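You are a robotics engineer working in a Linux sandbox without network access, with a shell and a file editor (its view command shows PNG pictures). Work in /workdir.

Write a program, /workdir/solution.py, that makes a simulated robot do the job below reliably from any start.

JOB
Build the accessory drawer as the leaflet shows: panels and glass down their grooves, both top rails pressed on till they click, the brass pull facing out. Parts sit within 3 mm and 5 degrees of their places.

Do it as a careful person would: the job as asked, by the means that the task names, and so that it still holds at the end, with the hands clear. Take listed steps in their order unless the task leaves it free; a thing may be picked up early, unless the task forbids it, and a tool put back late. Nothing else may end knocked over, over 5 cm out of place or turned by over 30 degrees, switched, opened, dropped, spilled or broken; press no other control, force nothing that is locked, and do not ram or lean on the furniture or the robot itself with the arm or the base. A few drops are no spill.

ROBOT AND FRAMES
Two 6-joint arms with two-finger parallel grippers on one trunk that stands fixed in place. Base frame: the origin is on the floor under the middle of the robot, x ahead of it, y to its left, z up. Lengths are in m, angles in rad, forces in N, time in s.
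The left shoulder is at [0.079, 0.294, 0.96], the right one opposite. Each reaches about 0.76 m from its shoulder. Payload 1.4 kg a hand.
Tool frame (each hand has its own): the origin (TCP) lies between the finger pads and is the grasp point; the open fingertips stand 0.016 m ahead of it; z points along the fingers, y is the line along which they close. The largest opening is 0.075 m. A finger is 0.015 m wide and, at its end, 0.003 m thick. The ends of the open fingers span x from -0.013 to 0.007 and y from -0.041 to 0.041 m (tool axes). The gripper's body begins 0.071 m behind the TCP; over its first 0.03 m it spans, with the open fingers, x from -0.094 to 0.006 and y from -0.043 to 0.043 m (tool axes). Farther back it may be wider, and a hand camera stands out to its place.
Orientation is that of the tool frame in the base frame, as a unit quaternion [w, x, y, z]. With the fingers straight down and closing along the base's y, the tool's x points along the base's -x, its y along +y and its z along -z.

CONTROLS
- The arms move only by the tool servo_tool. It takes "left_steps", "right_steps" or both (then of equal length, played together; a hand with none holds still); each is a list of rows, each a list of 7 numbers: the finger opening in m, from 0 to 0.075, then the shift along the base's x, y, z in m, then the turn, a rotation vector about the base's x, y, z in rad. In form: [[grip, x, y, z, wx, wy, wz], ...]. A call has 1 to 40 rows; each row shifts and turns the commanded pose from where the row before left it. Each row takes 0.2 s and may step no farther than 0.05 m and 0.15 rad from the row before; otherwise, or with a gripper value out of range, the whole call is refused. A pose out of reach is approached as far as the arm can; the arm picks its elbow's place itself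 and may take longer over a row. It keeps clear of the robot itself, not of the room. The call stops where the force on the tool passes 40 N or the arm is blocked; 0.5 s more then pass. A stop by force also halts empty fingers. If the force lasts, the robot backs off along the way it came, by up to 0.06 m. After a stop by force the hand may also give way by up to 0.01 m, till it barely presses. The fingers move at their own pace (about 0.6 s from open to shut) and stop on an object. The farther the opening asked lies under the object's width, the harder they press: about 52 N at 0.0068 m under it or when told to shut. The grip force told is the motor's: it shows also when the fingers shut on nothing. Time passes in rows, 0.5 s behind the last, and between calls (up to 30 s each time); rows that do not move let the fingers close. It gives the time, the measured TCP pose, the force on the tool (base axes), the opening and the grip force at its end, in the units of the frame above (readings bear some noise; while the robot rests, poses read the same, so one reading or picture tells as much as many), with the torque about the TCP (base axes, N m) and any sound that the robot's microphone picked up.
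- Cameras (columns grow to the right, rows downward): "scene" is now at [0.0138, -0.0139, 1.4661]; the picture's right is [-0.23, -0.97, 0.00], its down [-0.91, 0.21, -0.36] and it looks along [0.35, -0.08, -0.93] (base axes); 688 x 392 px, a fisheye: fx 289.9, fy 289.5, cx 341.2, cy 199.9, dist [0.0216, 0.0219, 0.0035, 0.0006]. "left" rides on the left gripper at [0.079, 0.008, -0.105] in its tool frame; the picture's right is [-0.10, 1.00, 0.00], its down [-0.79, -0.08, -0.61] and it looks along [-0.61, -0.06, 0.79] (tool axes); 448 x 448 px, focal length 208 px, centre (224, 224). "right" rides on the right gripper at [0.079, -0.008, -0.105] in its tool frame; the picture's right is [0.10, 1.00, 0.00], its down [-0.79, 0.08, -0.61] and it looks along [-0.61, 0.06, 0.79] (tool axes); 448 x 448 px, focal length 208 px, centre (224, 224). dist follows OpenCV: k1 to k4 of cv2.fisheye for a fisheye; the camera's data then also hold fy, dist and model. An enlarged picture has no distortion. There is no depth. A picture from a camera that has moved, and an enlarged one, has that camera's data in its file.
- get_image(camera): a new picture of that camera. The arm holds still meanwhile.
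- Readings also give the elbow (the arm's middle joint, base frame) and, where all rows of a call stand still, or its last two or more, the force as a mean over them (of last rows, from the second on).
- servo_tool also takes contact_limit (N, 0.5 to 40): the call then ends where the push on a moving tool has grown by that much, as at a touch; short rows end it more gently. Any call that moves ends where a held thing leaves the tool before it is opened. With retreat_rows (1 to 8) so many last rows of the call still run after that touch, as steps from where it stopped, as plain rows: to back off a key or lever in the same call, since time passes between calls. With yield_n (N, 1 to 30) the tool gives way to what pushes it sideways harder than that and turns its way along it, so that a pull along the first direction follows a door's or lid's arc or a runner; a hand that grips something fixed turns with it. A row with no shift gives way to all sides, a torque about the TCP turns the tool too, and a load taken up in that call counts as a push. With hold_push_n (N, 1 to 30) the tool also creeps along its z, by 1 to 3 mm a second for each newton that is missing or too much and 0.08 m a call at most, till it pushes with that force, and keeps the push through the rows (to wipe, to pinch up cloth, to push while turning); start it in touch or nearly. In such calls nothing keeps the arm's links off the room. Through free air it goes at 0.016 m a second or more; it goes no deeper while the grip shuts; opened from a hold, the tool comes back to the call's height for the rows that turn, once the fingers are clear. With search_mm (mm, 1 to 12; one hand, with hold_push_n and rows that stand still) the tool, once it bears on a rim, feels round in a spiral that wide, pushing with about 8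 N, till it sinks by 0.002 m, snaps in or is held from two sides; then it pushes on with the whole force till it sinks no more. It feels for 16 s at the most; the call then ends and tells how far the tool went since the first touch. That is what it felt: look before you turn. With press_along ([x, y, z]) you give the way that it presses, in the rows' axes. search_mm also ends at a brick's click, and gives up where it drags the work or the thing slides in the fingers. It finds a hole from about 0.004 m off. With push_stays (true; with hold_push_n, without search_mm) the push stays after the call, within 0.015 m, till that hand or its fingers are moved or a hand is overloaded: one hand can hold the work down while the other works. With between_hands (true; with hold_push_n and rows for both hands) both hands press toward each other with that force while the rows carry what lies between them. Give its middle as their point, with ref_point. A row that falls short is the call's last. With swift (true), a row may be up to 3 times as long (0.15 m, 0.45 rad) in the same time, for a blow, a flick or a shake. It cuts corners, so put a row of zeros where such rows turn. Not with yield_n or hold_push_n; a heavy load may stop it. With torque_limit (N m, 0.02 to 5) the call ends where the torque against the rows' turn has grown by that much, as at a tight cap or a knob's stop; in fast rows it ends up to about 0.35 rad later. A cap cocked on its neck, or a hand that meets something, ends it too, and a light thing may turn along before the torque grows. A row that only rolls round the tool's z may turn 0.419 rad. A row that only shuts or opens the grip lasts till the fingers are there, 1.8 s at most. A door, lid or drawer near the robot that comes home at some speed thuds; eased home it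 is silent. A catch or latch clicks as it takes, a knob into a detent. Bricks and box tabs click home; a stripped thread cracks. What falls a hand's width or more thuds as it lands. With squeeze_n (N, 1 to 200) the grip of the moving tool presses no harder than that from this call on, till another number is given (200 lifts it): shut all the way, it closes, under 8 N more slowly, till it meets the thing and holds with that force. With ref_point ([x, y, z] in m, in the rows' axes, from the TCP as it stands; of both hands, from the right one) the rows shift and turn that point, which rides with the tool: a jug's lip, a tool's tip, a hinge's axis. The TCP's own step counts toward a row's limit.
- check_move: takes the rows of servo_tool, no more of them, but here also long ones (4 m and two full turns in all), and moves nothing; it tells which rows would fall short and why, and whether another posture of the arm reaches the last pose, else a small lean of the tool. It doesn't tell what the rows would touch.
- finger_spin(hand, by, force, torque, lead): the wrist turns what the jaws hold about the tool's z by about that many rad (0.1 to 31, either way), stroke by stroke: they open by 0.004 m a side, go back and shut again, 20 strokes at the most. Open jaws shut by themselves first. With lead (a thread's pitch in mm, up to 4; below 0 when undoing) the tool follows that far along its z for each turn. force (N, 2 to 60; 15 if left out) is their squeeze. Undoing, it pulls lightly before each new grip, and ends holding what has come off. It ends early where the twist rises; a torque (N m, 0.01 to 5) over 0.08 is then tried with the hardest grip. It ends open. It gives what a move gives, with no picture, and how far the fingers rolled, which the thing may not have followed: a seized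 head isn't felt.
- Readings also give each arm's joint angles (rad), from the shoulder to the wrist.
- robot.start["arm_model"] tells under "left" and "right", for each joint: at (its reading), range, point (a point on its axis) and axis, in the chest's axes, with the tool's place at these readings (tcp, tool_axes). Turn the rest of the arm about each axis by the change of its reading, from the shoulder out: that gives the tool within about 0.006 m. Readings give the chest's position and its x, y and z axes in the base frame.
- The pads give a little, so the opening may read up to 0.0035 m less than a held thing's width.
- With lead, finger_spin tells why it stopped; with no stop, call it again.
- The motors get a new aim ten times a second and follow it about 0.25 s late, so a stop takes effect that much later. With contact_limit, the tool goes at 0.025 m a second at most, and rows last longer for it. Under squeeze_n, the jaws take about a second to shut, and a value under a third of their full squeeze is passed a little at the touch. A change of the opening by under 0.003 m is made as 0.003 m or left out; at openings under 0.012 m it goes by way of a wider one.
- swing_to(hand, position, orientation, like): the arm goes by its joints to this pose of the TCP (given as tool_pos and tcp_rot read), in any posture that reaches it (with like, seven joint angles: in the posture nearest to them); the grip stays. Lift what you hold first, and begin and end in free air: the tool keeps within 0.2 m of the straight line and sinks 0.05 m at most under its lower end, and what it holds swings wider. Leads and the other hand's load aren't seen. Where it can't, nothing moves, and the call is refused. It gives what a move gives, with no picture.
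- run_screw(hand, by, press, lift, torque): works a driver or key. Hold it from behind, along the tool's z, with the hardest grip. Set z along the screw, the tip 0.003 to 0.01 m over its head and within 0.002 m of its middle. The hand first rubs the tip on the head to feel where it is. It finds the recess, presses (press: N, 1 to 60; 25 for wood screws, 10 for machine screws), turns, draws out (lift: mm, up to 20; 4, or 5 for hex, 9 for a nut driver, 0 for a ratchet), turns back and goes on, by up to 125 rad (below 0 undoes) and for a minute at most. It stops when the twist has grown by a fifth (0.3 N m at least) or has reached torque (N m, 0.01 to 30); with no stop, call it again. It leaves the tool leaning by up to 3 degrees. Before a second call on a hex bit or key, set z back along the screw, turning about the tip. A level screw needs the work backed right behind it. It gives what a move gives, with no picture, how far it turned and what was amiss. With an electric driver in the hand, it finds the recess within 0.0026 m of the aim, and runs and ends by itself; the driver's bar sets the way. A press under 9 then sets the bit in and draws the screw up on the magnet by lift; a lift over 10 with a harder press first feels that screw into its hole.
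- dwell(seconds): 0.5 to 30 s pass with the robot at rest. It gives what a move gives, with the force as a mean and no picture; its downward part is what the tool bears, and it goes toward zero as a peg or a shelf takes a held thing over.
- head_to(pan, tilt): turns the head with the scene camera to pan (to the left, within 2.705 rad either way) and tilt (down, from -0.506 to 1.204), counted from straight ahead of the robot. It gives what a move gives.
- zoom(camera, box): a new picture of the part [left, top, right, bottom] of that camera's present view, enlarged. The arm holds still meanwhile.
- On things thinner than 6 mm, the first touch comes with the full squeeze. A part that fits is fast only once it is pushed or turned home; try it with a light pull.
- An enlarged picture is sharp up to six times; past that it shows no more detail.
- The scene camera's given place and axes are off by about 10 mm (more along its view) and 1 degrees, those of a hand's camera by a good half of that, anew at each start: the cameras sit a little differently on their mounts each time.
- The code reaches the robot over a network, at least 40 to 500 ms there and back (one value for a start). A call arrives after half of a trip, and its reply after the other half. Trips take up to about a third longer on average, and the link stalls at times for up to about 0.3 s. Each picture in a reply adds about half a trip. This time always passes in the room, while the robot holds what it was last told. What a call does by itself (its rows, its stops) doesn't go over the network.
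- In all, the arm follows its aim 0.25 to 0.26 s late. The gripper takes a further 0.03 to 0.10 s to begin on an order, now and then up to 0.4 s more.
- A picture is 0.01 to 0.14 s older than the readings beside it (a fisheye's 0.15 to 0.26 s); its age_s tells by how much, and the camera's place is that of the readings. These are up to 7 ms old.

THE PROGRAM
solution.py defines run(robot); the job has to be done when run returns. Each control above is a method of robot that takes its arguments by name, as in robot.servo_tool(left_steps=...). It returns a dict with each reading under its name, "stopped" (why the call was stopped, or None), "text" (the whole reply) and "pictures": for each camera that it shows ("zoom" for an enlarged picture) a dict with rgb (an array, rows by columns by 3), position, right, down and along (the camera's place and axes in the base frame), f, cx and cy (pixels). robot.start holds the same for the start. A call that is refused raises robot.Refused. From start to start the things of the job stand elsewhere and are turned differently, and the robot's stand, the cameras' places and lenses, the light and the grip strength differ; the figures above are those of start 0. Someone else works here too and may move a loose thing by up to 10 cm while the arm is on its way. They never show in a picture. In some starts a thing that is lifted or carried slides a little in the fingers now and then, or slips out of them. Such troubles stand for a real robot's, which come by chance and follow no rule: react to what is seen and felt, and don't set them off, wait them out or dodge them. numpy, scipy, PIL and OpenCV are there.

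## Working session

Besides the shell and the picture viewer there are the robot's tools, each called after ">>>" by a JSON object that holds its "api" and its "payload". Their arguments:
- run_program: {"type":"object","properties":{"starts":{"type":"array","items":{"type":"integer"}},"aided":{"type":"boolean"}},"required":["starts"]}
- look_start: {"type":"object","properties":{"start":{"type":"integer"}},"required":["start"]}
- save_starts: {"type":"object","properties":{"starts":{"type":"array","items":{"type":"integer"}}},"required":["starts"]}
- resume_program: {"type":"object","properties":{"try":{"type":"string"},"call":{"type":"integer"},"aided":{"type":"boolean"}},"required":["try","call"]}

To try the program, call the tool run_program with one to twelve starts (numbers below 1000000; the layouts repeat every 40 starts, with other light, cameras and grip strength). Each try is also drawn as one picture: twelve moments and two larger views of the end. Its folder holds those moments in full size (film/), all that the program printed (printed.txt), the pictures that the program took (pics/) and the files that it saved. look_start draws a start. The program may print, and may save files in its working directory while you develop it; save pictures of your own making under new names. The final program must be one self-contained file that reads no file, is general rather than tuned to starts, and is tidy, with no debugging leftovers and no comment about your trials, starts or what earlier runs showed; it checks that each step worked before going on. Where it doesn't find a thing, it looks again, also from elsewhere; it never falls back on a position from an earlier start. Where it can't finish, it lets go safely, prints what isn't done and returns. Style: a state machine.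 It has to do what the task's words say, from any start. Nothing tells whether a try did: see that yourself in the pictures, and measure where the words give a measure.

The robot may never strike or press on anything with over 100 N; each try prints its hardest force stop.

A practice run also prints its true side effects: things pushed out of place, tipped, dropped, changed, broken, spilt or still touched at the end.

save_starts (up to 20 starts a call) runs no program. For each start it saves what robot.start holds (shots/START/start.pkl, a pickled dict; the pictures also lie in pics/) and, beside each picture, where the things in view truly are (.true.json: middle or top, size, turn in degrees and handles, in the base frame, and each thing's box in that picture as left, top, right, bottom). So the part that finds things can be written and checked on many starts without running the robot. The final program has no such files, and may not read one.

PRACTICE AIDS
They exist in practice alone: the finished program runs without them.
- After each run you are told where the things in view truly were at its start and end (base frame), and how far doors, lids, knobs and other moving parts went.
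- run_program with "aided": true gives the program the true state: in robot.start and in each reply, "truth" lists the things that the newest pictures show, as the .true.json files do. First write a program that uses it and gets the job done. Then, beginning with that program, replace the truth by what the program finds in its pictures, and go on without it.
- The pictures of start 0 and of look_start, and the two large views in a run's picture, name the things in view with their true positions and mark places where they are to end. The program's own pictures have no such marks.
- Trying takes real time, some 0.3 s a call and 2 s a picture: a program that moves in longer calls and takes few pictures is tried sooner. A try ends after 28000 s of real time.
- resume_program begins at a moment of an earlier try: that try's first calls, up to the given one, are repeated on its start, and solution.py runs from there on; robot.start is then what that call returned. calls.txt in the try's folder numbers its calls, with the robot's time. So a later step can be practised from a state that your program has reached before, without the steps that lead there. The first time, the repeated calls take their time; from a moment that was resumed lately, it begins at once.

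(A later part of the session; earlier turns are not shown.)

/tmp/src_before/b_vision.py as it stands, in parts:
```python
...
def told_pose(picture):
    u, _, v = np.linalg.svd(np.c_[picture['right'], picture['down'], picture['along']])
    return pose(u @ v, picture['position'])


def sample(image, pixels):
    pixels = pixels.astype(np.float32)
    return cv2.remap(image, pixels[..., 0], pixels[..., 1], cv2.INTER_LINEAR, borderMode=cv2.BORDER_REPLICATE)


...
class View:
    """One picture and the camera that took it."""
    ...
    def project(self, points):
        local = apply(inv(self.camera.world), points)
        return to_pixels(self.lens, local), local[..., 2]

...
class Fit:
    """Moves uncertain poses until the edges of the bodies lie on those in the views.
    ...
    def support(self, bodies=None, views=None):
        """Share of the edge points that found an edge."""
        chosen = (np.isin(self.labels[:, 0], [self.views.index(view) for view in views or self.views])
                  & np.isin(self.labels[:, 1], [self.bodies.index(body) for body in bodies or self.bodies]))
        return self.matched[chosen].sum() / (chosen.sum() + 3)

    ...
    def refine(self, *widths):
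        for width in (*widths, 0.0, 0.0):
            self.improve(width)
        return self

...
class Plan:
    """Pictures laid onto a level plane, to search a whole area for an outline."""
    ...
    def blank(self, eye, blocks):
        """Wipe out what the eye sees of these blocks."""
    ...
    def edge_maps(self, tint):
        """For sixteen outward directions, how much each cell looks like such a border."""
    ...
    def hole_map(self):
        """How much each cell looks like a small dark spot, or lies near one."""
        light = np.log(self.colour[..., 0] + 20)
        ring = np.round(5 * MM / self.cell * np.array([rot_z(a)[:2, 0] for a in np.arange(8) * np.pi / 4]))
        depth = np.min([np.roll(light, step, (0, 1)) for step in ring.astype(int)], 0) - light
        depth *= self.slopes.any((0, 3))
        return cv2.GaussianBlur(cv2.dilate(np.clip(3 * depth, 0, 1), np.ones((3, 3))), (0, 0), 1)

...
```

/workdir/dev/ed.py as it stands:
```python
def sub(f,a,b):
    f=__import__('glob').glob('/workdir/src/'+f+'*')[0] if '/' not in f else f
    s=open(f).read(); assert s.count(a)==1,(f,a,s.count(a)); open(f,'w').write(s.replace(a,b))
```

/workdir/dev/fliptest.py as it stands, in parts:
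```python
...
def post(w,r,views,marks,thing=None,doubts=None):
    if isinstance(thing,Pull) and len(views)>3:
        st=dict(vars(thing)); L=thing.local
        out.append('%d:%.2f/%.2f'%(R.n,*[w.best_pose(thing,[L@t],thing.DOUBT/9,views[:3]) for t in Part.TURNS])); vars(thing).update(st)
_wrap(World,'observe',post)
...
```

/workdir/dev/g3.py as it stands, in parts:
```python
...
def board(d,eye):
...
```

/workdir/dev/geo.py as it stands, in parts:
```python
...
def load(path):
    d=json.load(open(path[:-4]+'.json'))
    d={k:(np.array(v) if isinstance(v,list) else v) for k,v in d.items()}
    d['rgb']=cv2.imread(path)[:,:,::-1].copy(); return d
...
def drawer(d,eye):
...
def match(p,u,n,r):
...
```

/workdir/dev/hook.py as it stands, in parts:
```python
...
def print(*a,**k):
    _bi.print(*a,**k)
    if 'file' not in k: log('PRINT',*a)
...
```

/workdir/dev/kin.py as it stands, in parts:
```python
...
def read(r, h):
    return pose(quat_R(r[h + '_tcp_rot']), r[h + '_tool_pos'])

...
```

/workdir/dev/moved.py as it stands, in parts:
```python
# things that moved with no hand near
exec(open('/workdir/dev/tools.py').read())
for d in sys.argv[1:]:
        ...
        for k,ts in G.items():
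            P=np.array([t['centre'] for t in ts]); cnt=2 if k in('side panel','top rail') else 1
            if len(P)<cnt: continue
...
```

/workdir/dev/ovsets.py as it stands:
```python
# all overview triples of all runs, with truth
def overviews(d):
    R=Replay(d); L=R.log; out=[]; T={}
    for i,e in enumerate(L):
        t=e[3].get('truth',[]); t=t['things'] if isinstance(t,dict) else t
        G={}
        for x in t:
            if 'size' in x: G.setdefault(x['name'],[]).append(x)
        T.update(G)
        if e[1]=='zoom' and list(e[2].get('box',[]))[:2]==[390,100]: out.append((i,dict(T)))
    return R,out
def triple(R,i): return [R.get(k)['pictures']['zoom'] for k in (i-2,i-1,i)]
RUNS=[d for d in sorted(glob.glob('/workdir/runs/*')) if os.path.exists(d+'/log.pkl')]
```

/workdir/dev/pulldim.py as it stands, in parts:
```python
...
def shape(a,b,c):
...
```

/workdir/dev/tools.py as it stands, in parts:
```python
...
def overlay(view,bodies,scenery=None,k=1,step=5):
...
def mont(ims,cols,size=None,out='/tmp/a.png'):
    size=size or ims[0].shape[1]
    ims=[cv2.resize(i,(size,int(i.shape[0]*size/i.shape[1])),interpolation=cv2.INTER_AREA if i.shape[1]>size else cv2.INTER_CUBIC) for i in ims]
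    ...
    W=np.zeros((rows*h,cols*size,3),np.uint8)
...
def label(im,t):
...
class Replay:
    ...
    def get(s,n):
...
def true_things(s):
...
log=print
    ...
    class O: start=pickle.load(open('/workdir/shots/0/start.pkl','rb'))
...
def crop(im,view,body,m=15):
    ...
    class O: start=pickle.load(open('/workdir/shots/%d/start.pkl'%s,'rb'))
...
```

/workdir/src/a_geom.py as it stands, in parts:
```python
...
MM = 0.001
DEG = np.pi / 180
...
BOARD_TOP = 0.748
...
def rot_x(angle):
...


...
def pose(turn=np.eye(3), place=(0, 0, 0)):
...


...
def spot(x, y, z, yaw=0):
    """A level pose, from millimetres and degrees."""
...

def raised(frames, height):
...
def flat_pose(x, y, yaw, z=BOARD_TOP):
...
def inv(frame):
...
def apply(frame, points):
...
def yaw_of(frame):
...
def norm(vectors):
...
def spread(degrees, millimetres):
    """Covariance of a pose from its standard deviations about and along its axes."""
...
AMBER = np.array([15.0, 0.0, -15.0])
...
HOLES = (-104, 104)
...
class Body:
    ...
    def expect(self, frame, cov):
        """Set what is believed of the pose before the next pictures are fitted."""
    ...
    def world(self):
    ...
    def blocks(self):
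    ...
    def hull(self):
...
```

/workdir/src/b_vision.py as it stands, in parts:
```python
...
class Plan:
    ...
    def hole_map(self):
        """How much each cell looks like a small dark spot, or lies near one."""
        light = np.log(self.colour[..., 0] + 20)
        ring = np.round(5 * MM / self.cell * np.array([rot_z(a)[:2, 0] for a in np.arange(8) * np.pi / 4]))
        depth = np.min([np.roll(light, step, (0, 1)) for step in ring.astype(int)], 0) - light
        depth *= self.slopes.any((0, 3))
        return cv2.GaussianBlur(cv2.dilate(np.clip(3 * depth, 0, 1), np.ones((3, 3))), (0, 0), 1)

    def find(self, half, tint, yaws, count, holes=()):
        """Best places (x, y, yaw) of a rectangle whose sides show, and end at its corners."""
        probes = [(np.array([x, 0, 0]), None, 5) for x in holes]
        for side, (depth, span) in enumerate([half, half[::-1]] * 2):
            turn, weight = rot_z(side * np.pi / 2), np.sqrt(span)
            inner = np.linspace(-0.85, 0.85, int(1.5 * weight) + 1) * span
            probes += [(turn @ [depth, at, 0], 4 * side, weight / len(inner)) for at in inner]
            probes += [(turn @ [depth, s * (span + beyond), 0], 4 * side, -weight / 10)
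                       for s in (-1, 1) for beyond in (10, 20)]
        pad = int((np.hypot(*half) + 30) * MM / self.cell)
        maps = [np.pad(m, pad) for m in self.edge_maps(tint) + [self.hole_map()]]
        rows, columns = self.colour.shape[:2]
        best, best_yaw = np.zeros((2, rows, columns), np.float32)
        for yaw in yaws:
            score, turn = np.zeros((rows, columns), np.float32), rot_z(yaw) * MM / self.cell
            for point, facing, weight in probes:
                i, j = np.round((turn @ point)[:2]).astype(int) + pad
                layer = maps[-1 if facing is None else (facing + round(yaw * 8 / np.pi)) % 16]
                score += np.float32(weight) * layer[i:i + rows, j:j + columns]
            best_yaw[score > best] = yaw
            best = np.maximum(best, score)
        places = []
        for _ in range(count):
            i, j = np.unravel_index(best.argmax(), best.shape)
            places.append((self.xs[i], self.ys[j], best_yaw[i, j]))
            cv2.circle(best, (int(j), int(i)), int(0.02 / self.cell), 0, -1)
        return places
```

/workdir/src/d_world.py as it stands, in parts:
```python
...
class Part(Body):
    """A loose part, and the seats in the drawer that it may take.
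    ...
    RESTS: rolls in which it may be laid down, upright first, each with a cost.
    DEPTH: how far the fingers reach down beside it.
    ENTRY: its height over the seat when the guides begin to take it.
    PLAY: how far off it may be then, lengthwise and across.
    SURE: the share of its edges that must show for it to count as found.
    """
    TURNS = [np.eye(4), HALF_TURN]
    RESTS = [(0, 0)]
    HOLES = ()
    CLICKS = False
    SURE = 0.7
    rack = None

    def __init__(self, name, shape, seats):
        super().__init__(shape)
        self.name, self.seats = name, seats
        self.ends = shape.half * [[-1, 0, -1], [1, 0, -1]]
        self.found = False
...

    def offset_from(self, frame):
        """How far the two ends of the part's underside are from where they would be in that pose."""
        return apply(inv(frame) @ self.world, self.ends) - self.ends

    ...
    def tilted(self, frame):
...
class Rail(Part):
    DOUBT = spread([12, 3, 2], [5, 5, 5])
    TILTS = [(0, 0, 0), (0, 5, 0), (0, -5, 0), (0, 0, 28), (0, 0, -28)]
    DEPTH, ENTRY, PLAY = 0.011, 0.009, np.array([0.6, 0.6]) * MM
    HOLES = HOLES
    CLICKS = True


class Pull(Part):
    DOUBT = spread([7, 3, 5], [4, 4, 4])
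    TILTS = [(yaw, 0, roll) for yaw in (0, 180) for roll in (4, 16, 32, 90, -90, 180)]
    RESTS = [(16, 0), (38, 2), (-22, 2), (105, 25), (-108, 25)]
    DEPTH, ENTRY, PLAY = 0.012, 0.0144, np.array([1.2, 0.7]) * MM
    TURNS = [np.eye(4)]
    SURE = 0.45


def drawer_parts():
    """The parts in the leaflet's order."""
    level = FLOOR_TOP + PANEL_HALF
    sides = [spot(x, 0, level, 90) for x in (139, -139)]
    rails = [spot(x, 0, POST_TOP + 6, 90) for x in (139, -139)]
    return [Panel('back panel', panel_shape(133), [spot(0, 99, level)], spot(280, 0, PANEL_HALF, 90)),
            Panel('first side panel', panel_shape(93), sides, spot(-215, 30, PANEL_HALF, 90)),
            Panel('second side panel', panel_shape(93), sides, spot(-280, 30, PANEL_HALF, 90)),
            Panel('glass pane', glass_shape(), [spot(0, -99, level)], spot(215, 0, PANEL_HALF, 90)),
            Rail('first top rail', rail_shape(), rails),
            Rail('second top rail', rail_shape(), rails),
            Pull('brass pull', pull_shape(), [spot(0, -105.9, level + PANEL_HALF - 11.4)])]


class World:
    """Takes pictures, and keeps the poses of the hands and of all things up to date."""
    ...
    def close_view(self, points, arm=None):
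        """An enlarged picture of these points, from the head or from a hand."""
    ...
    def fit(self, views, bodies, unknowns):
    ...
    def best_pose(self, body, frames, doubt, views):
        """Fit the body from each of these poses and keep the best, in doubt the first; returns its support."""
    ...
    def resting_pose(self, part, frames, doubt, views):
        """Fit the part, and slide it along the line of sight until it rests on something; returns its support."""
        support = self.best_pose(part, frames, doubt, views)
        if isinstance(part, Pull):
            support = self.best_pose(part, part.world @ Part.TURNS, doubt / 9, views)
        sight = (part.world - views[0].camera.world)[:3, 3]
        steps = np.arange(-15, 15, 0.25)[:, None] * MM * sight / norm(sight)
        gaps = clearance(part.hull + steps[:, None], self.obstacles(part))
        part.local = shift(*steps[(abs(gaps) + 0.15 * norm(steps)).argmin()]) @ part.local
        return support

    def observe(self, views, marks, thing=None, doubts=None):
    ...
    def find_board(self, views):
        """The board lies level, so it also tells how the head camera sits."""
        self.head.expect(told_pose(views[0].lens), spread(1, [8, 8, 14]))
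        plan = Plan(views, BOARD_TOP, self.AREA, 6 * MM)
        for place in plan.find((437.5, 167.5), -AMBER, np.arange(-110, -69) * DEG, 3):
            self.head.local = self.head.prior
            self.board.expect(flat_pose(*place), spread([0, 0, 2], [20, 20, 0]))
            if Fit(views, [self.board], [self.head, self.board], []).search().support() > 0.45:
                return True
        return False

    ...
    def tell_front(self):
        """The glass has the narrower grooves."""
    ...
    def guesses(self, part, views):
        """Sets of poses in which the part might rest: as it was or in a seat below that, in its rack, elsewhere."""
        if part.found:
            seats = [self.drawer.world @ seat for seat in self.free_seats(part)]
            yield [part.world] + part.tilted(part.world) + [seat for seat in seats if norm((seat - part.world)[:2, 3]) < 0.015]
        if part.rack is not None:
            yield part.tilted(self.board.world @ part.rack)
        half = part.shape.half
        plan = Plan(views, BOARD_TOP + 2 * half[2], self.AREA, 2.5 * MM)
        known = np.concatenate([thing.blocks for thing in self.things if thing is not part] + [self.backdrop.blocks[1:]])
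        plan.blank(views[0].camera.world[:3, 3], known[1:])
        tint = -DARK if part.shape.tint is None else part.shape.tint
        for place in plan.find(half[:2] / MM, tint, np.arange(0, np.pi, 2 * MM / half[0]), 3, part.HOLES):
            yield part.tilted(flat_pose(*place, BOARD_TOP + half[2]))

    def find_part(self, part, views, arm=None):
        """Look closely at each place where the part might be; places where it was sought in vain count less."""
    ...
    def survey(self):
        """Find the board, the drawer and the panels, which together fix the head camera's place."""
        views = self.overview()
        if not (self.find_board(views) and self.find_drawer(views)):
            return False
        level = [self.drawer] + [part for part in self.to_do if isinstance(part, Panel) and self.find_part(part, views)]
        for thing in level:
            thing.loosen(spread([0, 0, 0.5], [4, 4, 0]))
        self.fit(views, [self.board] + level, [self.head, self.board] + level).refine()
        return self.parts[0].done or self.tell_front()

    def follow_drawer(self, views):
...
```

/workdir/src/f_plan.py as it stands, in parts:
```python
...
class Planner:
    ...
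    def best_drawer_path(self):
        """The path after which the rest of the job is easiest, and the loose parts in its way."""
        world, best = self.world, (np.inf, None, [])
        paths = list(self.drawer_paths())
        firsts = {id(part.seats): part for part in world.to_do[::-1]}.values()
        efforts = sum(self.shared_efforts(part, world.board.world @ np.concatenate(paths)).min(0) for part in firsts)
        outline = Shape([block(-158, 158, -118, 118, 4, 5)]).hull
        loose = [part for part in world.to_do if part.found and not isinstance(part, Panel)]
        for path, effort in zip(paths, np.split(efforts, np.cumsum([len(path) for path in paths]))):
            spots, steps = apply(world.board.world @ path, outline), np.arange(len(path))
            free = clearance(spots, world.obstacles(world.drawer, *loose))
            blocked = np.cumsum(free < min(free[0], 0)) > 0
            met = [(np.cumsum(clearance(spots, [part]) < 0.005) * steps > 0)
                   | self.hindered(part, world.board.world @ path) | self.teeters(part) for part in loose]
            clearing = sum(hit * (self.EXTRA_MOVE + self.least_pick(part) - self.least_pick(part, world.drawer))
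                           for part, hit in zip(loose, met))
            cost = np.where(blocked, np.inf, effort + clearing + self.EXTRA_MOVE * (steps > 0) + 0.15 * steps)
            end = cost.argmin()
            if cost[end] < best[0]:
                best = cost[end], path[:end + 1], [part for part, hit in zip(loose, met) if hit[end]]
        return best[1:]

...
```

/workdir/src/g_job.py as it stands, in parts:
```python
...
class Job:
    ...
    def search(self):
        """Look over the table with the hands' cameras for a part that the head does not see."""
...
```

```bash
cd /workdir && export OMP_NUM_THREADS=1 && cp -r src /tmp/src_020 && python3 - <<'E'
exec(open('dev/ed.py').read())
sub('b_','''    def find(self, half, tint, yaws, count, holes=()):
        """Best places (x, y, yaw) of a rectangle whose sides show, and end at its corners."""
        probes = [(np.array([x, 0, 0]), None, 5) for x in holes]
''','''    def tint_map(self, tint):
        return np.tanh(self.colour @ tint / (self.colour.sum(2) + 30) / 3)

    def find(self, half, tint, yaws, count, cue=None, spots=()):
        """Best places (x, y, yaw) of a rectangle whose sides show and end at its corners, with the cue at these spots."""
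        probes = [(np.array([x, y, 0]), None, 5) for x, y in spots]
''')
sub('b_','''self.edge_maps(tint) + [self.hole_map()]]''','''self.edge_maps(tint) + [cue] * len(spots[:1])]''')
sub('d_','''        for place in plan.find((437.5, 167.5), -AMBER, np.arange(-110, -69) * DEG, 3):
''','''        mat = plan.tint_map(-AMBER), list(product((-410, -370, 370, 410), (-130, 0, 130)))
        for place in plan.find((437.5, 167.5), -AMBER, np.arange(-110, -69) * DEG, 3, *mat):
''')
sub('d_','''[]).search().support() > 0.45:''','''[]).search().support() > 0.52:''')
sub('d_','''3, part.HOLES):''','''3, *part.cues(plan)):''')
sub('d_','''    HOLES = ()
''','')
sub('d_','''    HOLES = HOLES
    CLICKS = True
''','''    CLICKS = True

    def cues(self, plan):
        return plan.hole_map(), [(x, 0) for x in HOLES]
''')
sub('d_','''    def offset_from(self, frame):''','''    def cues(self, plan):
        """What marks the part on a plan besides its outline, and where."""
        return None, []

    def offset_from(self, frame):''')
E
cat > /tmp/b.py <<'E'
exec(open('/workdir/dev/tools.py').read()); exec(open('/workdir/dev/ovsets.py').read())
seen=set(); res=[]
for d in RUNS[::-1]:
    try: R,O=overviews(d)
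    except Exception as e: continue
    s=int(d.split('start')[1])
    if not O or s in seen: continue
    seen.add(s); tb=[t for t in true_things(s) if 'back' in t['name']][0]
    TB=flat_pose(*tb['centre'][:2],tb['yaw']*DEG)@inv(spot(280,0,0,90))
    for i,_ in O[:2] if s==19 else O[:1]:
        w=World(R); views=[View(p,w.head) for p in triple(R,i)]
        w.head.expect(told_pose(views[0].lens), spread(1, [8, 8, 14])); o=''
        plan = Plan(views, BOARD_TOP, w.AREA, 6 * MM)
        mat = plan.tint_map(-AMBER), list(product((-410, -370, 370, 410), (-130, 0, 130)))
        place=plan.find((437.5, 167.5), -AMBER, np.arange(-110, -69) * DEG, 1,*mat)[0]
        w.board.expect(flat_pose(*place), spread([0, 0, 2], [20, 20, 0]))
        sup=Fit(views, [w.board], [w.head, w.board], []).search().support()
        res.append('%d: %d %d > %d %d %.2f'%(s,*(place[:2]-TB[:2,3])/MM,*(w.board.world-TB)[:2,3]/MM,sup))
print(' | '.join(res))
E
python3 /tmp/b.py
```

```text
27: 13 10 > 11 9 0.63 | 26: 5 0 > -2 -3 0.69 | 25: 0 5 > 1 0 0.63 | 24: -12 40 > 3 8 0.64 | 23: -6 14 > -3 -1 0.70 | 22: -17 2 > 11 -5 0.68 | 21: -1 28 > 3 9 0.69 | 20: 9 -1 > 0 0 0.66 | 19: 12 -32 > 2 -10 0.69 | 19: 12 -26 > 3 -9 0.68 | 18: -12 9 > -8 7 0.68 | 17: -31 -15 > -12 -9 0.72 | 16: -10 1 > 1 -3 0.65 | 15: 3 -15 > 0 -9 0.62 | 14: -16 13 > -13 1 0.75 | 13: -1 -5 > -6 -5 0.63 | 12: -21 2 > -13 7 0.68 | 1: -2 -15 > -2 -6 0.63 | 9: 17 -5 > 8 0 0.65 | 6: -19 -10 > -3 -6 0.66 | 11: -24 8 > -1 -2 0.76 | 10: 0 -4 > -5 1 0.65 | 8: 3 7 > 11 -7 0.68 | 3: -2 7 > 6 -5 0.68 | 7: 0 5 > 2 -4 0.60 | 5: -29 6 > -12 0 0.58 | 54: 13 -10 > 12 -1 0.74 | 52: 2 2 > 5 7 0.66 | 51: 0 2 > 8 0 0.77 | 50: 12 -4 > 6 0 0.69 | 49: -12 0 > -3 0 0.66 | 48: -20 7 > -2 16 0.65 | 46: -1 25 > -3 11 0.65 | 45: 0 6 > -3 4 0.64 | 44: 15 13 > 11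 3 0.62 | 43: -8 -10 > 4 -11 0.71 | 42: 3 4 > 0 6 0.67 | 41: -20 -3 > 0 -6 0.64
```

```bash
cd /workdir && export OMP_NUM_THREADS=1 && cat > dev/mkpull.py <<'E'
# data set for finding the pull: overview triples + fitted world state + true pull
exec(open('/workdir/dev/tools.py').read()); exec(open('/workdir/dev/ovsets.py').read())
seen=[]; out=[]
def fake(w,views):
    w.overview=lambda: views
    w.close_view=lambda pts,arm=None: min(views,key=lambda v:abs(v.project(pts)[0].mean(0)[0]-v.size[0]/2))
for d in RUNS[::-1]:
    try: R,O=overviews(d)
    except Exception as e: continue
    s=int(d.split('start')[1]); w=None
    if s==19: O=O[1:4]
    for i,T in O:
        if 'brass pull' not in T: T={k:[t for t in true_things(s) if t['name']==k] for k in ('brass pull',)}
        if not T['brass pull']: continue
        p=T['brass pull'][0]
        if p['centre'][2]>0.8 or any(s==a and norm(np.subtract(c,p['centre']))<0.004 for a,c in seen): continue
        if w is None:
            w=World(R); w.arms=[]; w.tell_front=lambda:True
            views=[View(q,w.head) for q in triple(R,O[0][0])]; fake(w,views); w.survey()
            f=w.fit(views,[w.board],[w.board]).refine(); bs=f.support()
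            tb=[t for t in true_things(s) if 'back' in t['name']][0]
            off=w.board.world@inv(flat_pose(*tb['centre'][:2],tb['yaw']*DEG)@inv(spot(280,0,0,90)))
        seen.append((s,p['centre']))
        views=[View(q,w.head) for q in triple(R,i)]; fake(w,views); w.follow_drawer(views)
        up=[t for k in ('back panel','side panel','glass pane','top rail') for t in T.get(k,[]) if t['centre'][2]>0.79]
        for part in w.parts[:-1]:
            t=[t for t in up if t['name'][:4] in part.name]
            if t:
                up.remove(t[0]); part.found=part.done=True; part.parent=w.drawer
                part.local=min([a@b for b in part.seats for a in Part.TURNS],key=lambda q:norm((w.drawer.world@q)[:3,3]-t[0]['centre']))
            else: w.find_part(part,views)
        out.append((d,i,w.head.local,[(b.world,getattr(b,'found',True)) for b in [w.board,w.drawer]+w.parts[:-1]],off@flat_pose(*p['centre'][:2],p['yaw']*DEG,p['centre'][2]),p['tilt']))
    if w: print('%d:%.2f'%(s,bs),end=' ',flush=True)
pickle.dump(out,open('/workdir/dev/pullsets.pkl','wb')); print(len(out))
E
time python3 dev/mkpull.py
```

```text
27:0.77 26:0.79 25:0.76 24:0.74 23:0.82 22:0.78 21:0.79 20:0.75 19:0.77 18:0.76 18:0.77 17:0.81 16:0.74 15:0.77 14:0.83 13:0.76 12:0.79 1:0.74 9:0.73 6:0.75 11:0.82 10:0.74 1:0.75 8:0.77 3:0.75 7:0.73 5:0.69 54:0.83 52:0.78 51:0.84 50:0.77 49:0.74 48:0.77 46:0.74 45:0.74 44:0.75 43:0.79 42:0.78 41:0.73 50
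real	3m23.042s
user	3m20.086s
sys	0m3.252s
```

```bash
cd /workdir && export OMP_NUM_THREADS=1 && cat >> dev/ovsets.py <<'E'
def fake(w,views):
    w.overview=lambda: views
    w.close_view=lambda pts,arm=None: min(views,key=lambda v:abs(v.project(pts)[0].mean(0)[0]-v.size[0]/2))
def pull_sets():
    for d,i,head,st,true,tilt in pickle.load(open('/workdir/dev/pullsets.pkl','rb')):
        R=Replay(d); w=World(R); w.arms=[]; w.head.local=head
        for b,(f,found) in zip([w.board,w.drawer]+w.parts[:-1],st): b.local=f; b.found=found
        views=[View(q,w.head) for q in triple(R,i)]; fake(w,views)
        yield d.split('start')[1]+'/%d'%i,w,views,true,tilt
E
cat > /tmp/c.py <<'E'
exec(open('/workdir/dev/tools.py').read()); exec(open('/workdir/dev/ovsets.py').read())
P=[]
for name,w,views,true,tilt in pull_sets():
    part=w.parts[-1]; half=part.shape.half
    plan = Plan(views, BOARD_TOP + 2 * half[2], w.AREA, 2.5 * MM)
    known = np.concatenate([thing.blocks for thing in w.things if thing is not part] + [w.backdrop.blocks[1:]])
    raw=plan.slopes.copy()
    plan.blank(views[0].camera.world[:3, 3], known[1:])
    P.append((name,plan,true,w.board.world))
pickle.dump(P,open('/tmp/plans.pkl','wb'))
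ims=[]
for name,plan,true,B in P:
    c=((true[1,3]-plan.ys[0])/plan.cell,(true[0,3]-plan.xs[0])/plan.cell)
    col=plan.colour*np.where(plan.slopes.any((0,3)),1,0.5)[...,None].astype(np.float32)
    ims.append(label(cv2.resize(cv2.getRectSubPix(col,(56,56),c)[::-1,::-1,::-1].astype(np.uint8),(168,168),interpolation=cv2.INTER_CUBIC),name))
mont(ims,10)
E
time python3 /tmp/c.py
```

```text
real	0m9.818s
user	0m9.160s
sys	0m0.751s
```

View /tmp/a.png

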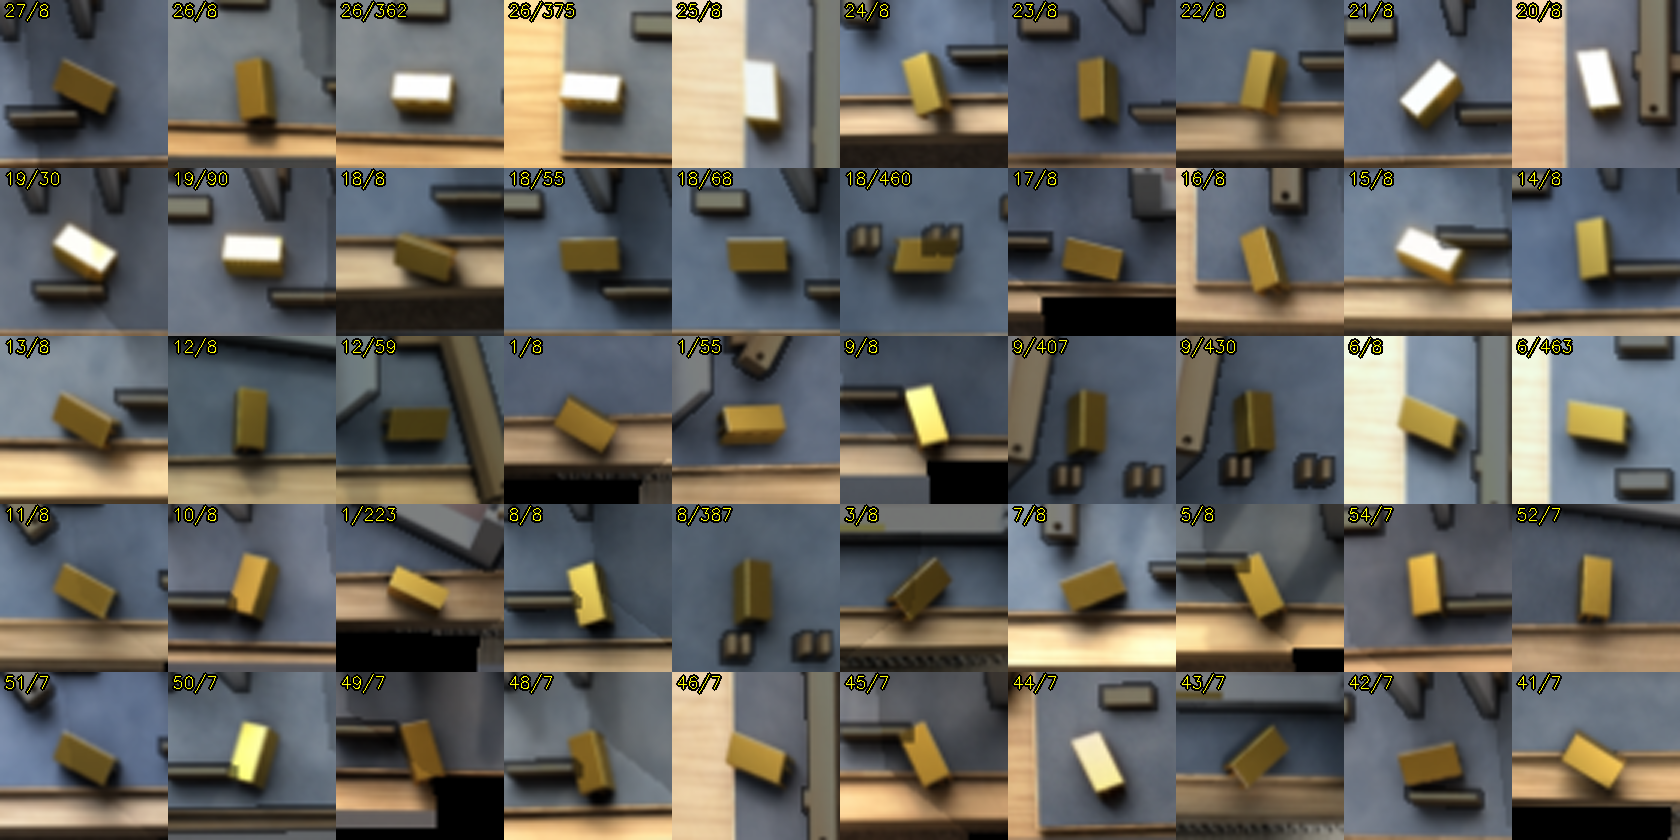

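```bash
cd /workdir && export OMP_NUM_THREADS=1 && cat > /tmp/c.py <<'E'
exec(open('/workdir/dev/tools.py').read())
P=pickle.load(open('/tmp/plans.pkl','rb'))
def brass(plan):
    r,g,b=np.moveaxis(plan.colour,2,0)
    yellow=np.log((g+10)/(b+10))-0.5*np.log((r+10)/(g+10))
    th=lambda m: cv2.morphologyEx(m,cv2.MORPH_TOPHAT,np.ones((21,21),np.uint8))
    return yellow,np.clip((g-215)/25,0,1)
def blob(plan):
    L=np.log(plan.colour+20); m=np.log(cv2.medianBlur(plan.colour.astype(np.uint8),37)+np.float32(20))
    return np.tanh(norm(L-m)/0.7)*plan.slopes.any((0,3))
def both(plan):
    y,g=brass(plan)
    return np.maximum(np.clip((y-0.3)/0.3,0,1),g*blob(plan))*plan.slopes.any((0,3))
def both2(plan):
    y,g=brass(plan)
    return np.maximum(np.clip((y-0.3)/0.3,0,1),g)*plan.slopes.any((0,3))
o=[]
for name,plan,true,B in P:
    y,g=brass(plan); i,j=[int(round((true[k,3]-a[0])/plan.cell)) for k,a in enumerate((plan.xs,plan.ys))]
    yb=cv2.blur(y,(5,5))*plan.slopes.any((0,3)); own=yb[i-3:i+4,j-3:j+4].max(); yb[max(i-14,0):i+15,j-14:j+15]=0
    o.append('%.2f/%.2f'%(own,yb.max()))
print(' '.join(o))
half=np.array([24,12.5])
for nm,f,sp in (('none',None,[]),('blob',blob,[(-15,0),(0,0),(15,0)]),('both',both,[(-15,0),(0,0),(15,0)]),('both2',both2,[(-15,0),(15,0)]),('both2',both2,[(-15,0),(0,0),(15,0)])):
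    o=[]; D=[]
    for name,plan,true,B in P:
        pl=np.array(plan.find(half,AMBER,np.arange(0,np.pi,2/24),8,f and f(plan),sp))
        d=norm(pl[:,:2]-true[:2,3])/MM; a=abs((pl[:,2]-yaw_of(true)+np.pi/2)%np.pi-np.pi/2)/DEG
        k=d.argmin(); D.append(d[k])
        if k or d[k]>9 or a[k]>12: o.append('%s:#%d,%dmm,%d'%(name,k,d[k],a[k]))
    print(nm,np.median(D).round(1),' '.join(o))
E
time python3 /tmp/c.py
```

```text
0.72/0.25 0.82/0.32 0.05/0.32 0.12/0.32 0.06/0.60 0.67/0.24 0.66/0.18 0.69/0.25 0.26/0.23 0.02/0.25 0.55/0.26 0.49/0.26 0.75/0.26 0.76/0.26 0.75/0.26 0.77/0.26 0.74/0.23 0.73/0.26 0.41/0.25 0.63/0.21 0.79/0.29 0.77/0.31 0.76/0.31 0.73/0.23 0.70/0.23 0.61/0.25 0.71/0.25 0.71/0.25 0.70/0.27 0.69/0.27 0.75/0.23 0.68/0.30 0.67/0.23 0.68/0.27 0.73/0.27 0.75/0.28 0.77/0.27 0.80/0.31 0.73/0.27 0.72/0.25 0.67/0.19 0.58/0.28 0.77/0.29 0.80/0.32 0.70/0.26 0.78/0.29 0.25/0.28 0.76/0.25 0.78/0.28 0.67/0.27
none 3.4 26/362:#1,3mm,3 26/375:#0,23mm,5 25/8:#4,8mm,6
blob 3.5 26/362:#1,3mm,3 26/375:#7,8mm,4 25/8:#0,261mm,59 24/8:#4,1mm,9 22/8:#5,3mm,3 20/8:#1,5mm,4 18/8:#4,46mm,23 18/460:#2,6mm,9 16/8:#1,5mm,9 49/7:#1,6mm,1 48/7:#1,5mm,6 43/7:#1,2mm,4
both 3.5 26/362:#1,3mm,3 26/375:#1,4mm,4 25/8:#1,5mm,6 44/7:#0,9mm,1
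both2 3.4 26/362:#1,3mm,3 26/375:#1,2mm,4 44/7:#0,9mm,1
both2 3.4 26/362:#1,3mm,3 26/375:#1,2mm,4 44/7:#0,9mm,1
real	1m7.012s
user	1m4.675s
sys	0m2.308s
```

```bash
cd /workdir && export OMP_NUM_THREADS=1 && python3 - <<'E'
exec(open('dev/ed.py').read())
sub('b_','''            cv2.circle(best, (int(j), int(i)), int(0.02 / self.cell), 0, -1)''','''            cv2.circle(best, (int(j), int(i)), int(min(20, half[0] / 2) * MM / self.cell), 0, -1)''')
sub('d_','''    SURE = 0.45

''','''    SURE = 0.45

    @staticmethod
    def brassy(colours):
        """Brass is a deeper yellow than wood, unless it glints."""
        red, green, blue = np.moveaxis(colours + 10, -1, 0)
        return np.maximum(np.log(green / blue * np.sqrt(green / red)) / 0.25 - 1.1, (green - 230) / 20).clip(0, 1)

    def cues(self, plan):
        return self.brassy(plan.colour), [(-15, 0), (15, 0)]

    def colour_suits(self, view):
        pixels = view.project(apply(self.world, 0.7 * self.shape.hull[None]))[0]
        return min(1, 0.4 + self.brassy(sample(view.image, pixels)).mean())

''')
sub('d_','''    def offset_from(self, frame):''','''    def colour_suits(self, view):
        return 1

    def offset_from(self, frame):''')
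sub('d_','''@ part.local
        return support
''','''@ part.local
        return support * part.colour_suits(views[0])
''')
sub('b_','''        depth *= self.slopes.any((0, 3))
''','''        depth *= self.slopes.any((0, 3))
''')
sub('b_','''        maps = [np.pad(m, pad) for m in self.edge_maps(tint) + [cue] * len(spots[:1])]''','''        maps = [np.pad(m, pad) for m in self.edge_maps(tint) + [cue * self.slopes.any((0, 3))]]''')
sub('b_','count, cue=None, spots=()','count, cue=0, spots=()')
sub('d_','''        return None, []
''','''        return 0, []
''')
sub('d_','2 * MM / half[0]), 3, *part.cues(plan))','2 * MM / half[0]), 4, *part.cues(plan))')
sub('d_','''        self.fit(views, [self.board] + level, [self.head, self.board] + level).refine()
        return self.parts[0].done or self.tell_front()''','''        fit = self.fit(views, [self.board] + level, [self.head, self.board] + level).refine()
        return fit.support([self.board]) > 0.58 and (self.parts[0].done or self.tell_front())''')
E
cat > /tmp/c.py <<'E'
exec(open('/workdir/dev/tools.py').read()); import re
rows={'head':[],'hand':[]}; ims=[]
for d in sorted(glob.glob('runs/01[89]*')+glob.glob('runs/020*')):
    R=Replay(d); lines=open(d+'/dbg.txt').read().split('\n'); done=set(); w=World(R); w.arms=[]; part=w.parts[-1]; last={}
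    for l in lines:
        m=re.match(r'\s+(\d+) best brass pull (\S+) \((\S+) (\S+) (\S+) \| y(\S+) p(\S+) r(\S+)\)',l)
        if not m: continue
        n=int(m[1]); v=np.array(m.groups()[1:],float)
        if n in done or v[3]>790 or v[0]<0.45: continue
        done.add(n); cam=R.log[n][2]['camera']; kind='head' if cam=='scene' else 'hand'
        key=(kind,int(v[1]//15),int(v[2]//15))
        if key in last: continue
        last[key]=1
        tr=None
        for e in R.log[:n+1][::-1]:
            T=e[3].get('truth',[]); T=T['things'] if isinstance(T,dict) else T
            T=[t for t in T if t['name']=='brass pull' and 'size' in t]
            if T: tr=T[0]; break
        ok=norm(np.array(tr['centre'][:2])*1000-v[1:3])<18
        im=cv2.GaussianBlur(R.get(n)['pictures']['zoom']['rgb'].astype(np.float32),(0,0),0.8); h=im.shape[0]//2; r=h//10 if kind=='head' else h//7
        sh=cv2.blur(Pull.brassy(im),(2*r,2*r))[h-3*r:h+3*r,h-3*r:h+3*r].max()
        rows[kind].append((ok,sh,v[0]))
        if ok and sh<0.8 or not ok and sh>0.3: ims.append(label(im[...,::-1].astype(np.uint8).copy(),'%s %d %s %.2f'%(d[5:],n,ok,sh)))
for k,r in rows.items():
    r=np.array(r); print(k,'true',np.sort(r[r[:,0]>0,1]).round(2)[:14],len(r),'false',np.sort(r[r[:,0]==0,1]).round(2))
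if ims: mont(ims[:12],6,280)
E
python3 /tmp/c.py
```

```text
head true [0.9  0.92 0.94 0.95 0.95 0.96 0.96 0.96 0.97 0.97 0.98 0.98 0.98 0.98] 47 false [0.   0.   0.   0.   0.01 0.01 0.05 0.05 0.44 0.44 0.77 0.86 0.98]
hand true [0.98 1.   1.   1.   1.   1.   1.   1.   1.   1.   1.   1.   1.   1.  ] 40 false [0.02 0.02 0.05 0.05 0.08 0.09 0.09 0.88 1.  ]
```

```bash
cd /workdir && export OMP_NUM_THREADS=1 && cp /tmp/a.png /tmp/b.png; cat > dev/pullfind.py <<'E'
exec(open('/workdir/dev/tools.py').read()); exec(open('/workdir/dev/ovsets.py').read())
k=int(sys.argv[1]); o=[]
for q,(name,w,views,true,tilt) in enumerate(pull_sets()):
    if q%2!=k: continue
    part=w.parts[-1]; r=[]
    for frames in w.guesses(part,views):
        s=w.resting_pose(part,frames,part.DOUBT,[w.close_view(apply(frames[0],part.shape.box))])
        r.append((s,norm((part.world-true)[:2,3])<0.009 and abs(np.sin(yaw_of(part.world)-yaw_of(true)))<0.15))
    t=[(i,s) for i,(s,ok) in enumerate(r) if ok]
    o.append('%s %s/%.2f'%(name,'#%d %.2f'%t[0] if t else 'MISSED',max([s for s,ok in r if not ok]+[0])))
print(' | '.join(o))
E
(python3 dev/pullfind.py 0 & python3 dev/pullfind.py 1; wait)
```

```text
27/8 #0 0.72/0.32 | 26/362 #1 0.78/0.33 | 25/8 #0 0.40/0.33 | 23/8 #0 0.80/0.33 | 21/8 #0 0.80/0.52 | 19/30 #0 0.72/0.33 | 18/8 #0 0.69/0.28 | 18/68 #0 0.85/0.42 | 17/8 #0 0.86/0.31 | 15/8 MISSED/0.49 | 13/8 #0 0.75/0.66 | 12/59 #0 0.73/0.00 | 1/55 #0 0.77/0.45 | 9/407 #0 0.74/0.29 | 6/8 #0 0.64/0.41 | 11/8 #0 0.82/0.28 | 1/223 #0 0.90/0.34 | 8/387 #0 0.71/0.39 | 7/8 #0 0.76/0.38 | 54/7 #0 0.72/0.56 | 51/7 #0 0.84/0.24 | 49/7 #0 0.81/0.31 | 46/7 #0 0.71/0.45 | 44/7 #0 0.66/0.46 | 42/7 #0 0.82/0.32
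26/8 #0 0.77/0.32 | 26/375 #1 0.77/0.31 | 24/8 #0 0.76/0.45 | 22/8 #0 0.87/0.47 | 20/8 #0 0.73/0.09 | 19/90 #0 0.77/0.37 | 18/55 #0 0.77/0.35 | 18/460 MISSED/0.47 | 16/8 #0 0.75/0.29 | 14/8 #0 0.69/0.29 | 12/8 #0 0.79/0.00 | 1/8 #0 0.67/0.29 | 9/8 #0 0.56/0.45 | 9/430 #0 0.73/0.38 | 6/463 #0 0.68/0.45 | 10/8 #0 0.81/0.31 | 8/8 #0 0.71/0.45 | 3/8 #0 0.79/0.37 | 5/8 #0 0.76/0.29 | 52/7 #0 0.80/0.23 | 50/7 #0 0.80/0.23 | 48/7 #0 0.69/0.31 | 45/7 #0 0.74/0.34 | 43/7 #0 0.71/0.40 | 41/7 #0 0.66/0.00
```

View /tmp/b.png

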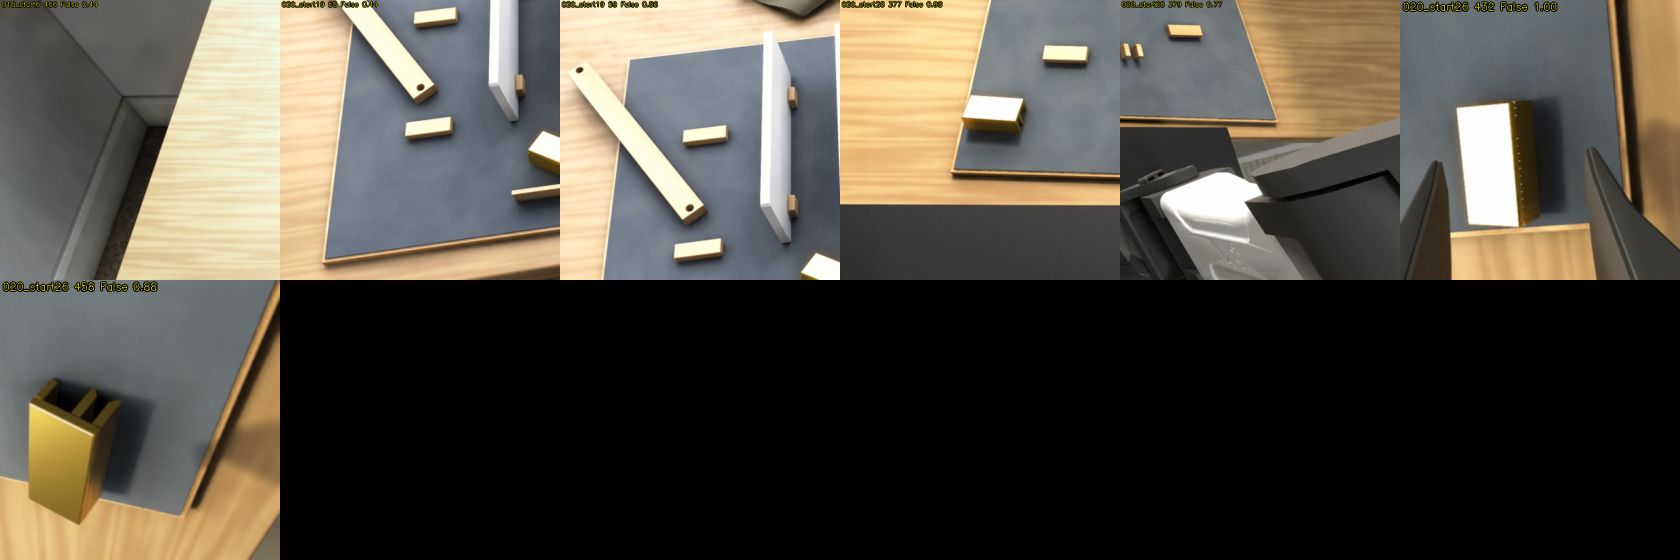

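```bash
cd /workdir && export OMP_NUM_THREADS=1 && cat > /tmp/c.py <<'E'
exec(open('/workdir/dev/tools.py').read()); exec(open('/workdir/dev/ovsets.py').read())
ims=[]
for q,(name,w,views,true,tilt) in enumerate(pull_sets()):
    if name not in sys.argv: continue
    part=w.parts[-1]; r=[]
    for frames in w.guesses(part,views):
        v=w.close_view(apply(frames[0],part.shape.box))
        s=w.resting_pose(part,frames,part.DOUBT,[v])
        r.append((s,label(cv2.resize(crop(overlay(v,[part],w.things,k=4,step=7),v,part,12),(300,300)),'%s #%d %.2f c%.2f'%(name,len(r),s,part.colour_suits(v)))))
    ims+=[x[1] for x in sorted(r,key=lambda x:-x[0])[:2]]
    part.expect(raised(true,.001)@pose(rot_x(tilt*DEG)),part.DOUBT/9); v=w.close_view(part.box); s=w.fit([v],[part],[part]).search().support()
    ims.append(label(cv2.resize(crop(overlay(v,[part],w.things,k=4,step=7),v,part,12),(300,300)),'true %d %.2f c%.2f'%(tilt,s,part.colour_suits(v))))
mont(ims,6)
E
python3 /tmp/c.py 25/8 15/8 18/460 13/8 54/7 9/8
```

```text
(no output)
```

View /tmp/a.png

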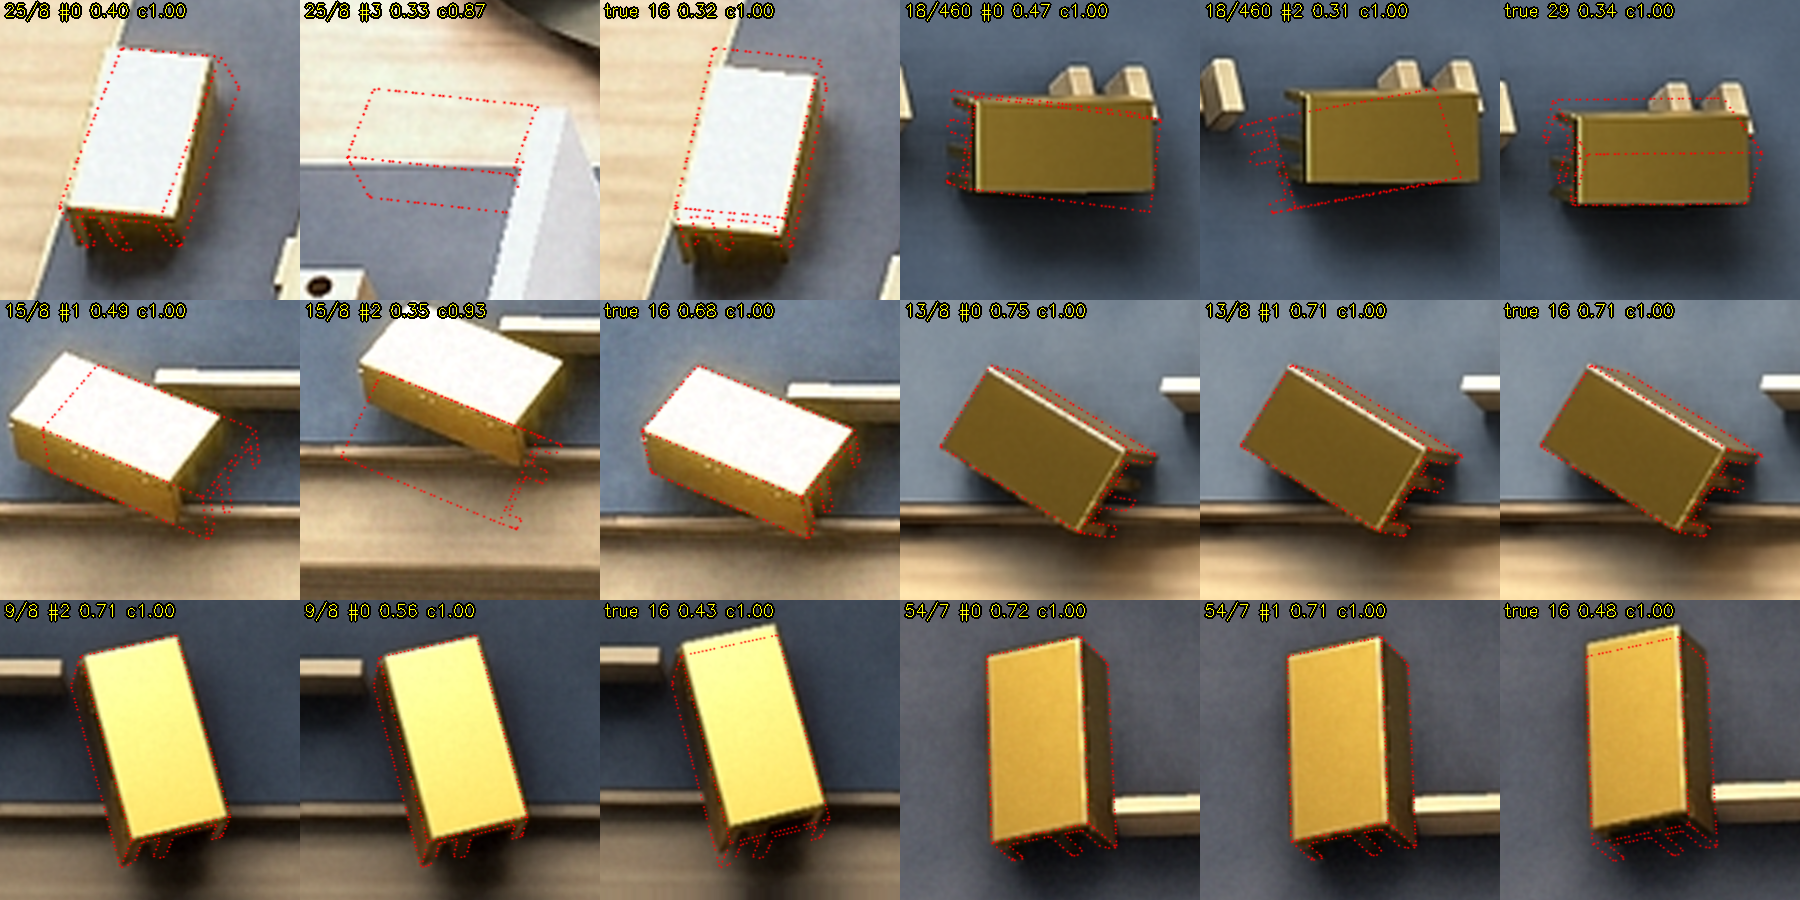

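```bash
cd /workdir && export OMP_NUM_THREADS=1 && python3 - <<'E'
exec(open('dev/ed.py').read())
sub('d_','''        if isinstance(part, Pull):
            support = self.best_pose(part, part.world @ Part.TURNS, doubt / 9, views)
''','''        if isinstance(part, Pull):
            if support < 0.65 and part.colour_suits(views[0]) > 0.7:
                self.best_pose(part, [part.world] + part.tilted(part.world), doubt, views)
            support = self.best_pose(part, part.world @ Part.TURNS, doubt / 9, views)
''')
sub('f_','''        loose = [part for part in world.to_do if part.found and not isinstance(part, Panel)]''','''        loose = [part for part in world.to_do if part.found and not isinstance(part, Panel) and len(part.failures) < 3]''')
E
sed -i 's/min(views,key=lambda v:abs(v.project(pts)\[0\].mean(0)\[0\]-v.size\[0\]\/2))/min(views,key=lambda v:abs(v.project(pts)[0][:,0]-v.size[0]\/2).max())/' dev/ovsets.py
cat > dev/pullfind.py <<'E'
exec(open('/workdir/dev/tools.py').read()); exec(open('/workdir/dev/ovsets.py').read())
k=int(sys.argv[1]); o=[]
for q,(name,w,views,true,tilt) in enumerate(pull_sets()):
    if q%2!=k: continue
    part=w.parts[-1]; S=[]; rp=w.resting_pose
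    w.resting_pose=lambda *a: (S.append(rp(*a)),S[-1])[1]
    f=w.find_part(part,views); d=norm((part.world-true)[:2,3])/MM; a=np.arccos(np.cos(yaw_of(part.world)-yaw_of(true)))/DEG
    t=np.arccos(part.world[2,2])/DEG
    if not f or d>6 or a>6 or abs(t-tilt)>8 or max(S)<0.62: o.append('%s %s %dmm %ddeg tilt %d/%d'%(name,np.round(S,2),d,a,t,tilt))
print('\n'.join(o))
E
(python3 dev/pullfind.py 0 & python3 dev/pullfind.py 1; wait)
```

```text
19/90 [0.77] 1mm 0deg tilt 3/16
1/8 [0.67] 5mm 177deg tilt 3/34
6/463 [0.68] 3mm 0deg tilt 30/16
41/7 [0.66] 5mm 177deg tilt 2/34
26/362 [0.32 0.78] 5mm 0deg tilt 6/16
25/8 [0.39 0.23 0.12 0.42] 204mm 80deg tilt 3/16
18/68 [0.85] 1mm 179deg tilt 24/16
15/8 [0.29 0.48 0.25 0.25] 9mm 0deg tilt 17/16
13/8 [0.75] 1mm 179deg tilt 15/16
6/8 [0.68] 1mm 179deg tilt 14/16
1/223 [0.9] 1mm 178deg tilt 87/90
46/7 [0.62] 2mm 0deg tilt 24/16
44/7 [0.69] 6mm 0deg tilt 14/16
42/7 [0.82] 4mm 179deg tilt 26/16
```

```bash
cd /workdir && export OMP_NUM_THREADS=1 && cat >> dev/ovsets.py <<'E'
def fake(w,views):
    w.overview=lambda: views
    def cv(pts,arm=None):
        v=min(views,key=lambda v:abs(v.project(pts)[0][:,0]-v.size[0]/2).max()); c=v.project(pts)[0].mean(0); k=2.2
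        M=np.array([[k,0,344-k*c[0]],[0,k,344-k*c[1]]]); L=dict(v.lens)
        L['rgb']=cv2.warpAffine(np.ascontiguousarray(L['rgb']),M,(688,688),flags=cv2.INTER_CUBIC,borderMode=cv2.BORDER_REFLECT)
        L['cx']=(L['cx']-.5)*k+M[0,2]+.5; L['cy']=(L['cy']-.5)*k+M[1,2]+.5; L['f']*=k; L.pop('fy',None)
        return View(L,v.camera)
    w.close_view=cv
E
(python3 dev/pullfind.py 0 & python3 dev/pullfind.py 1; wait)
```

```text
5/8 [0.81] 1mm 179deg tilt 0/4
41/7 [0.86] 3mm 3deg tilt 17/34
25/8 [0.67] 5mm 1deg tilt 24/16
1/223 [0.83] 1mm 179deg tilt 17/90
7/8 [0.86] 5mm 0deg tilt 25/16
46/7 [0.81] 1mm 179deg tilt 16/16
44/7 [0.7] 6mm 1deg tilt 14/16
42/7 [0.81] 3mm 0deg tilt 25/16
```

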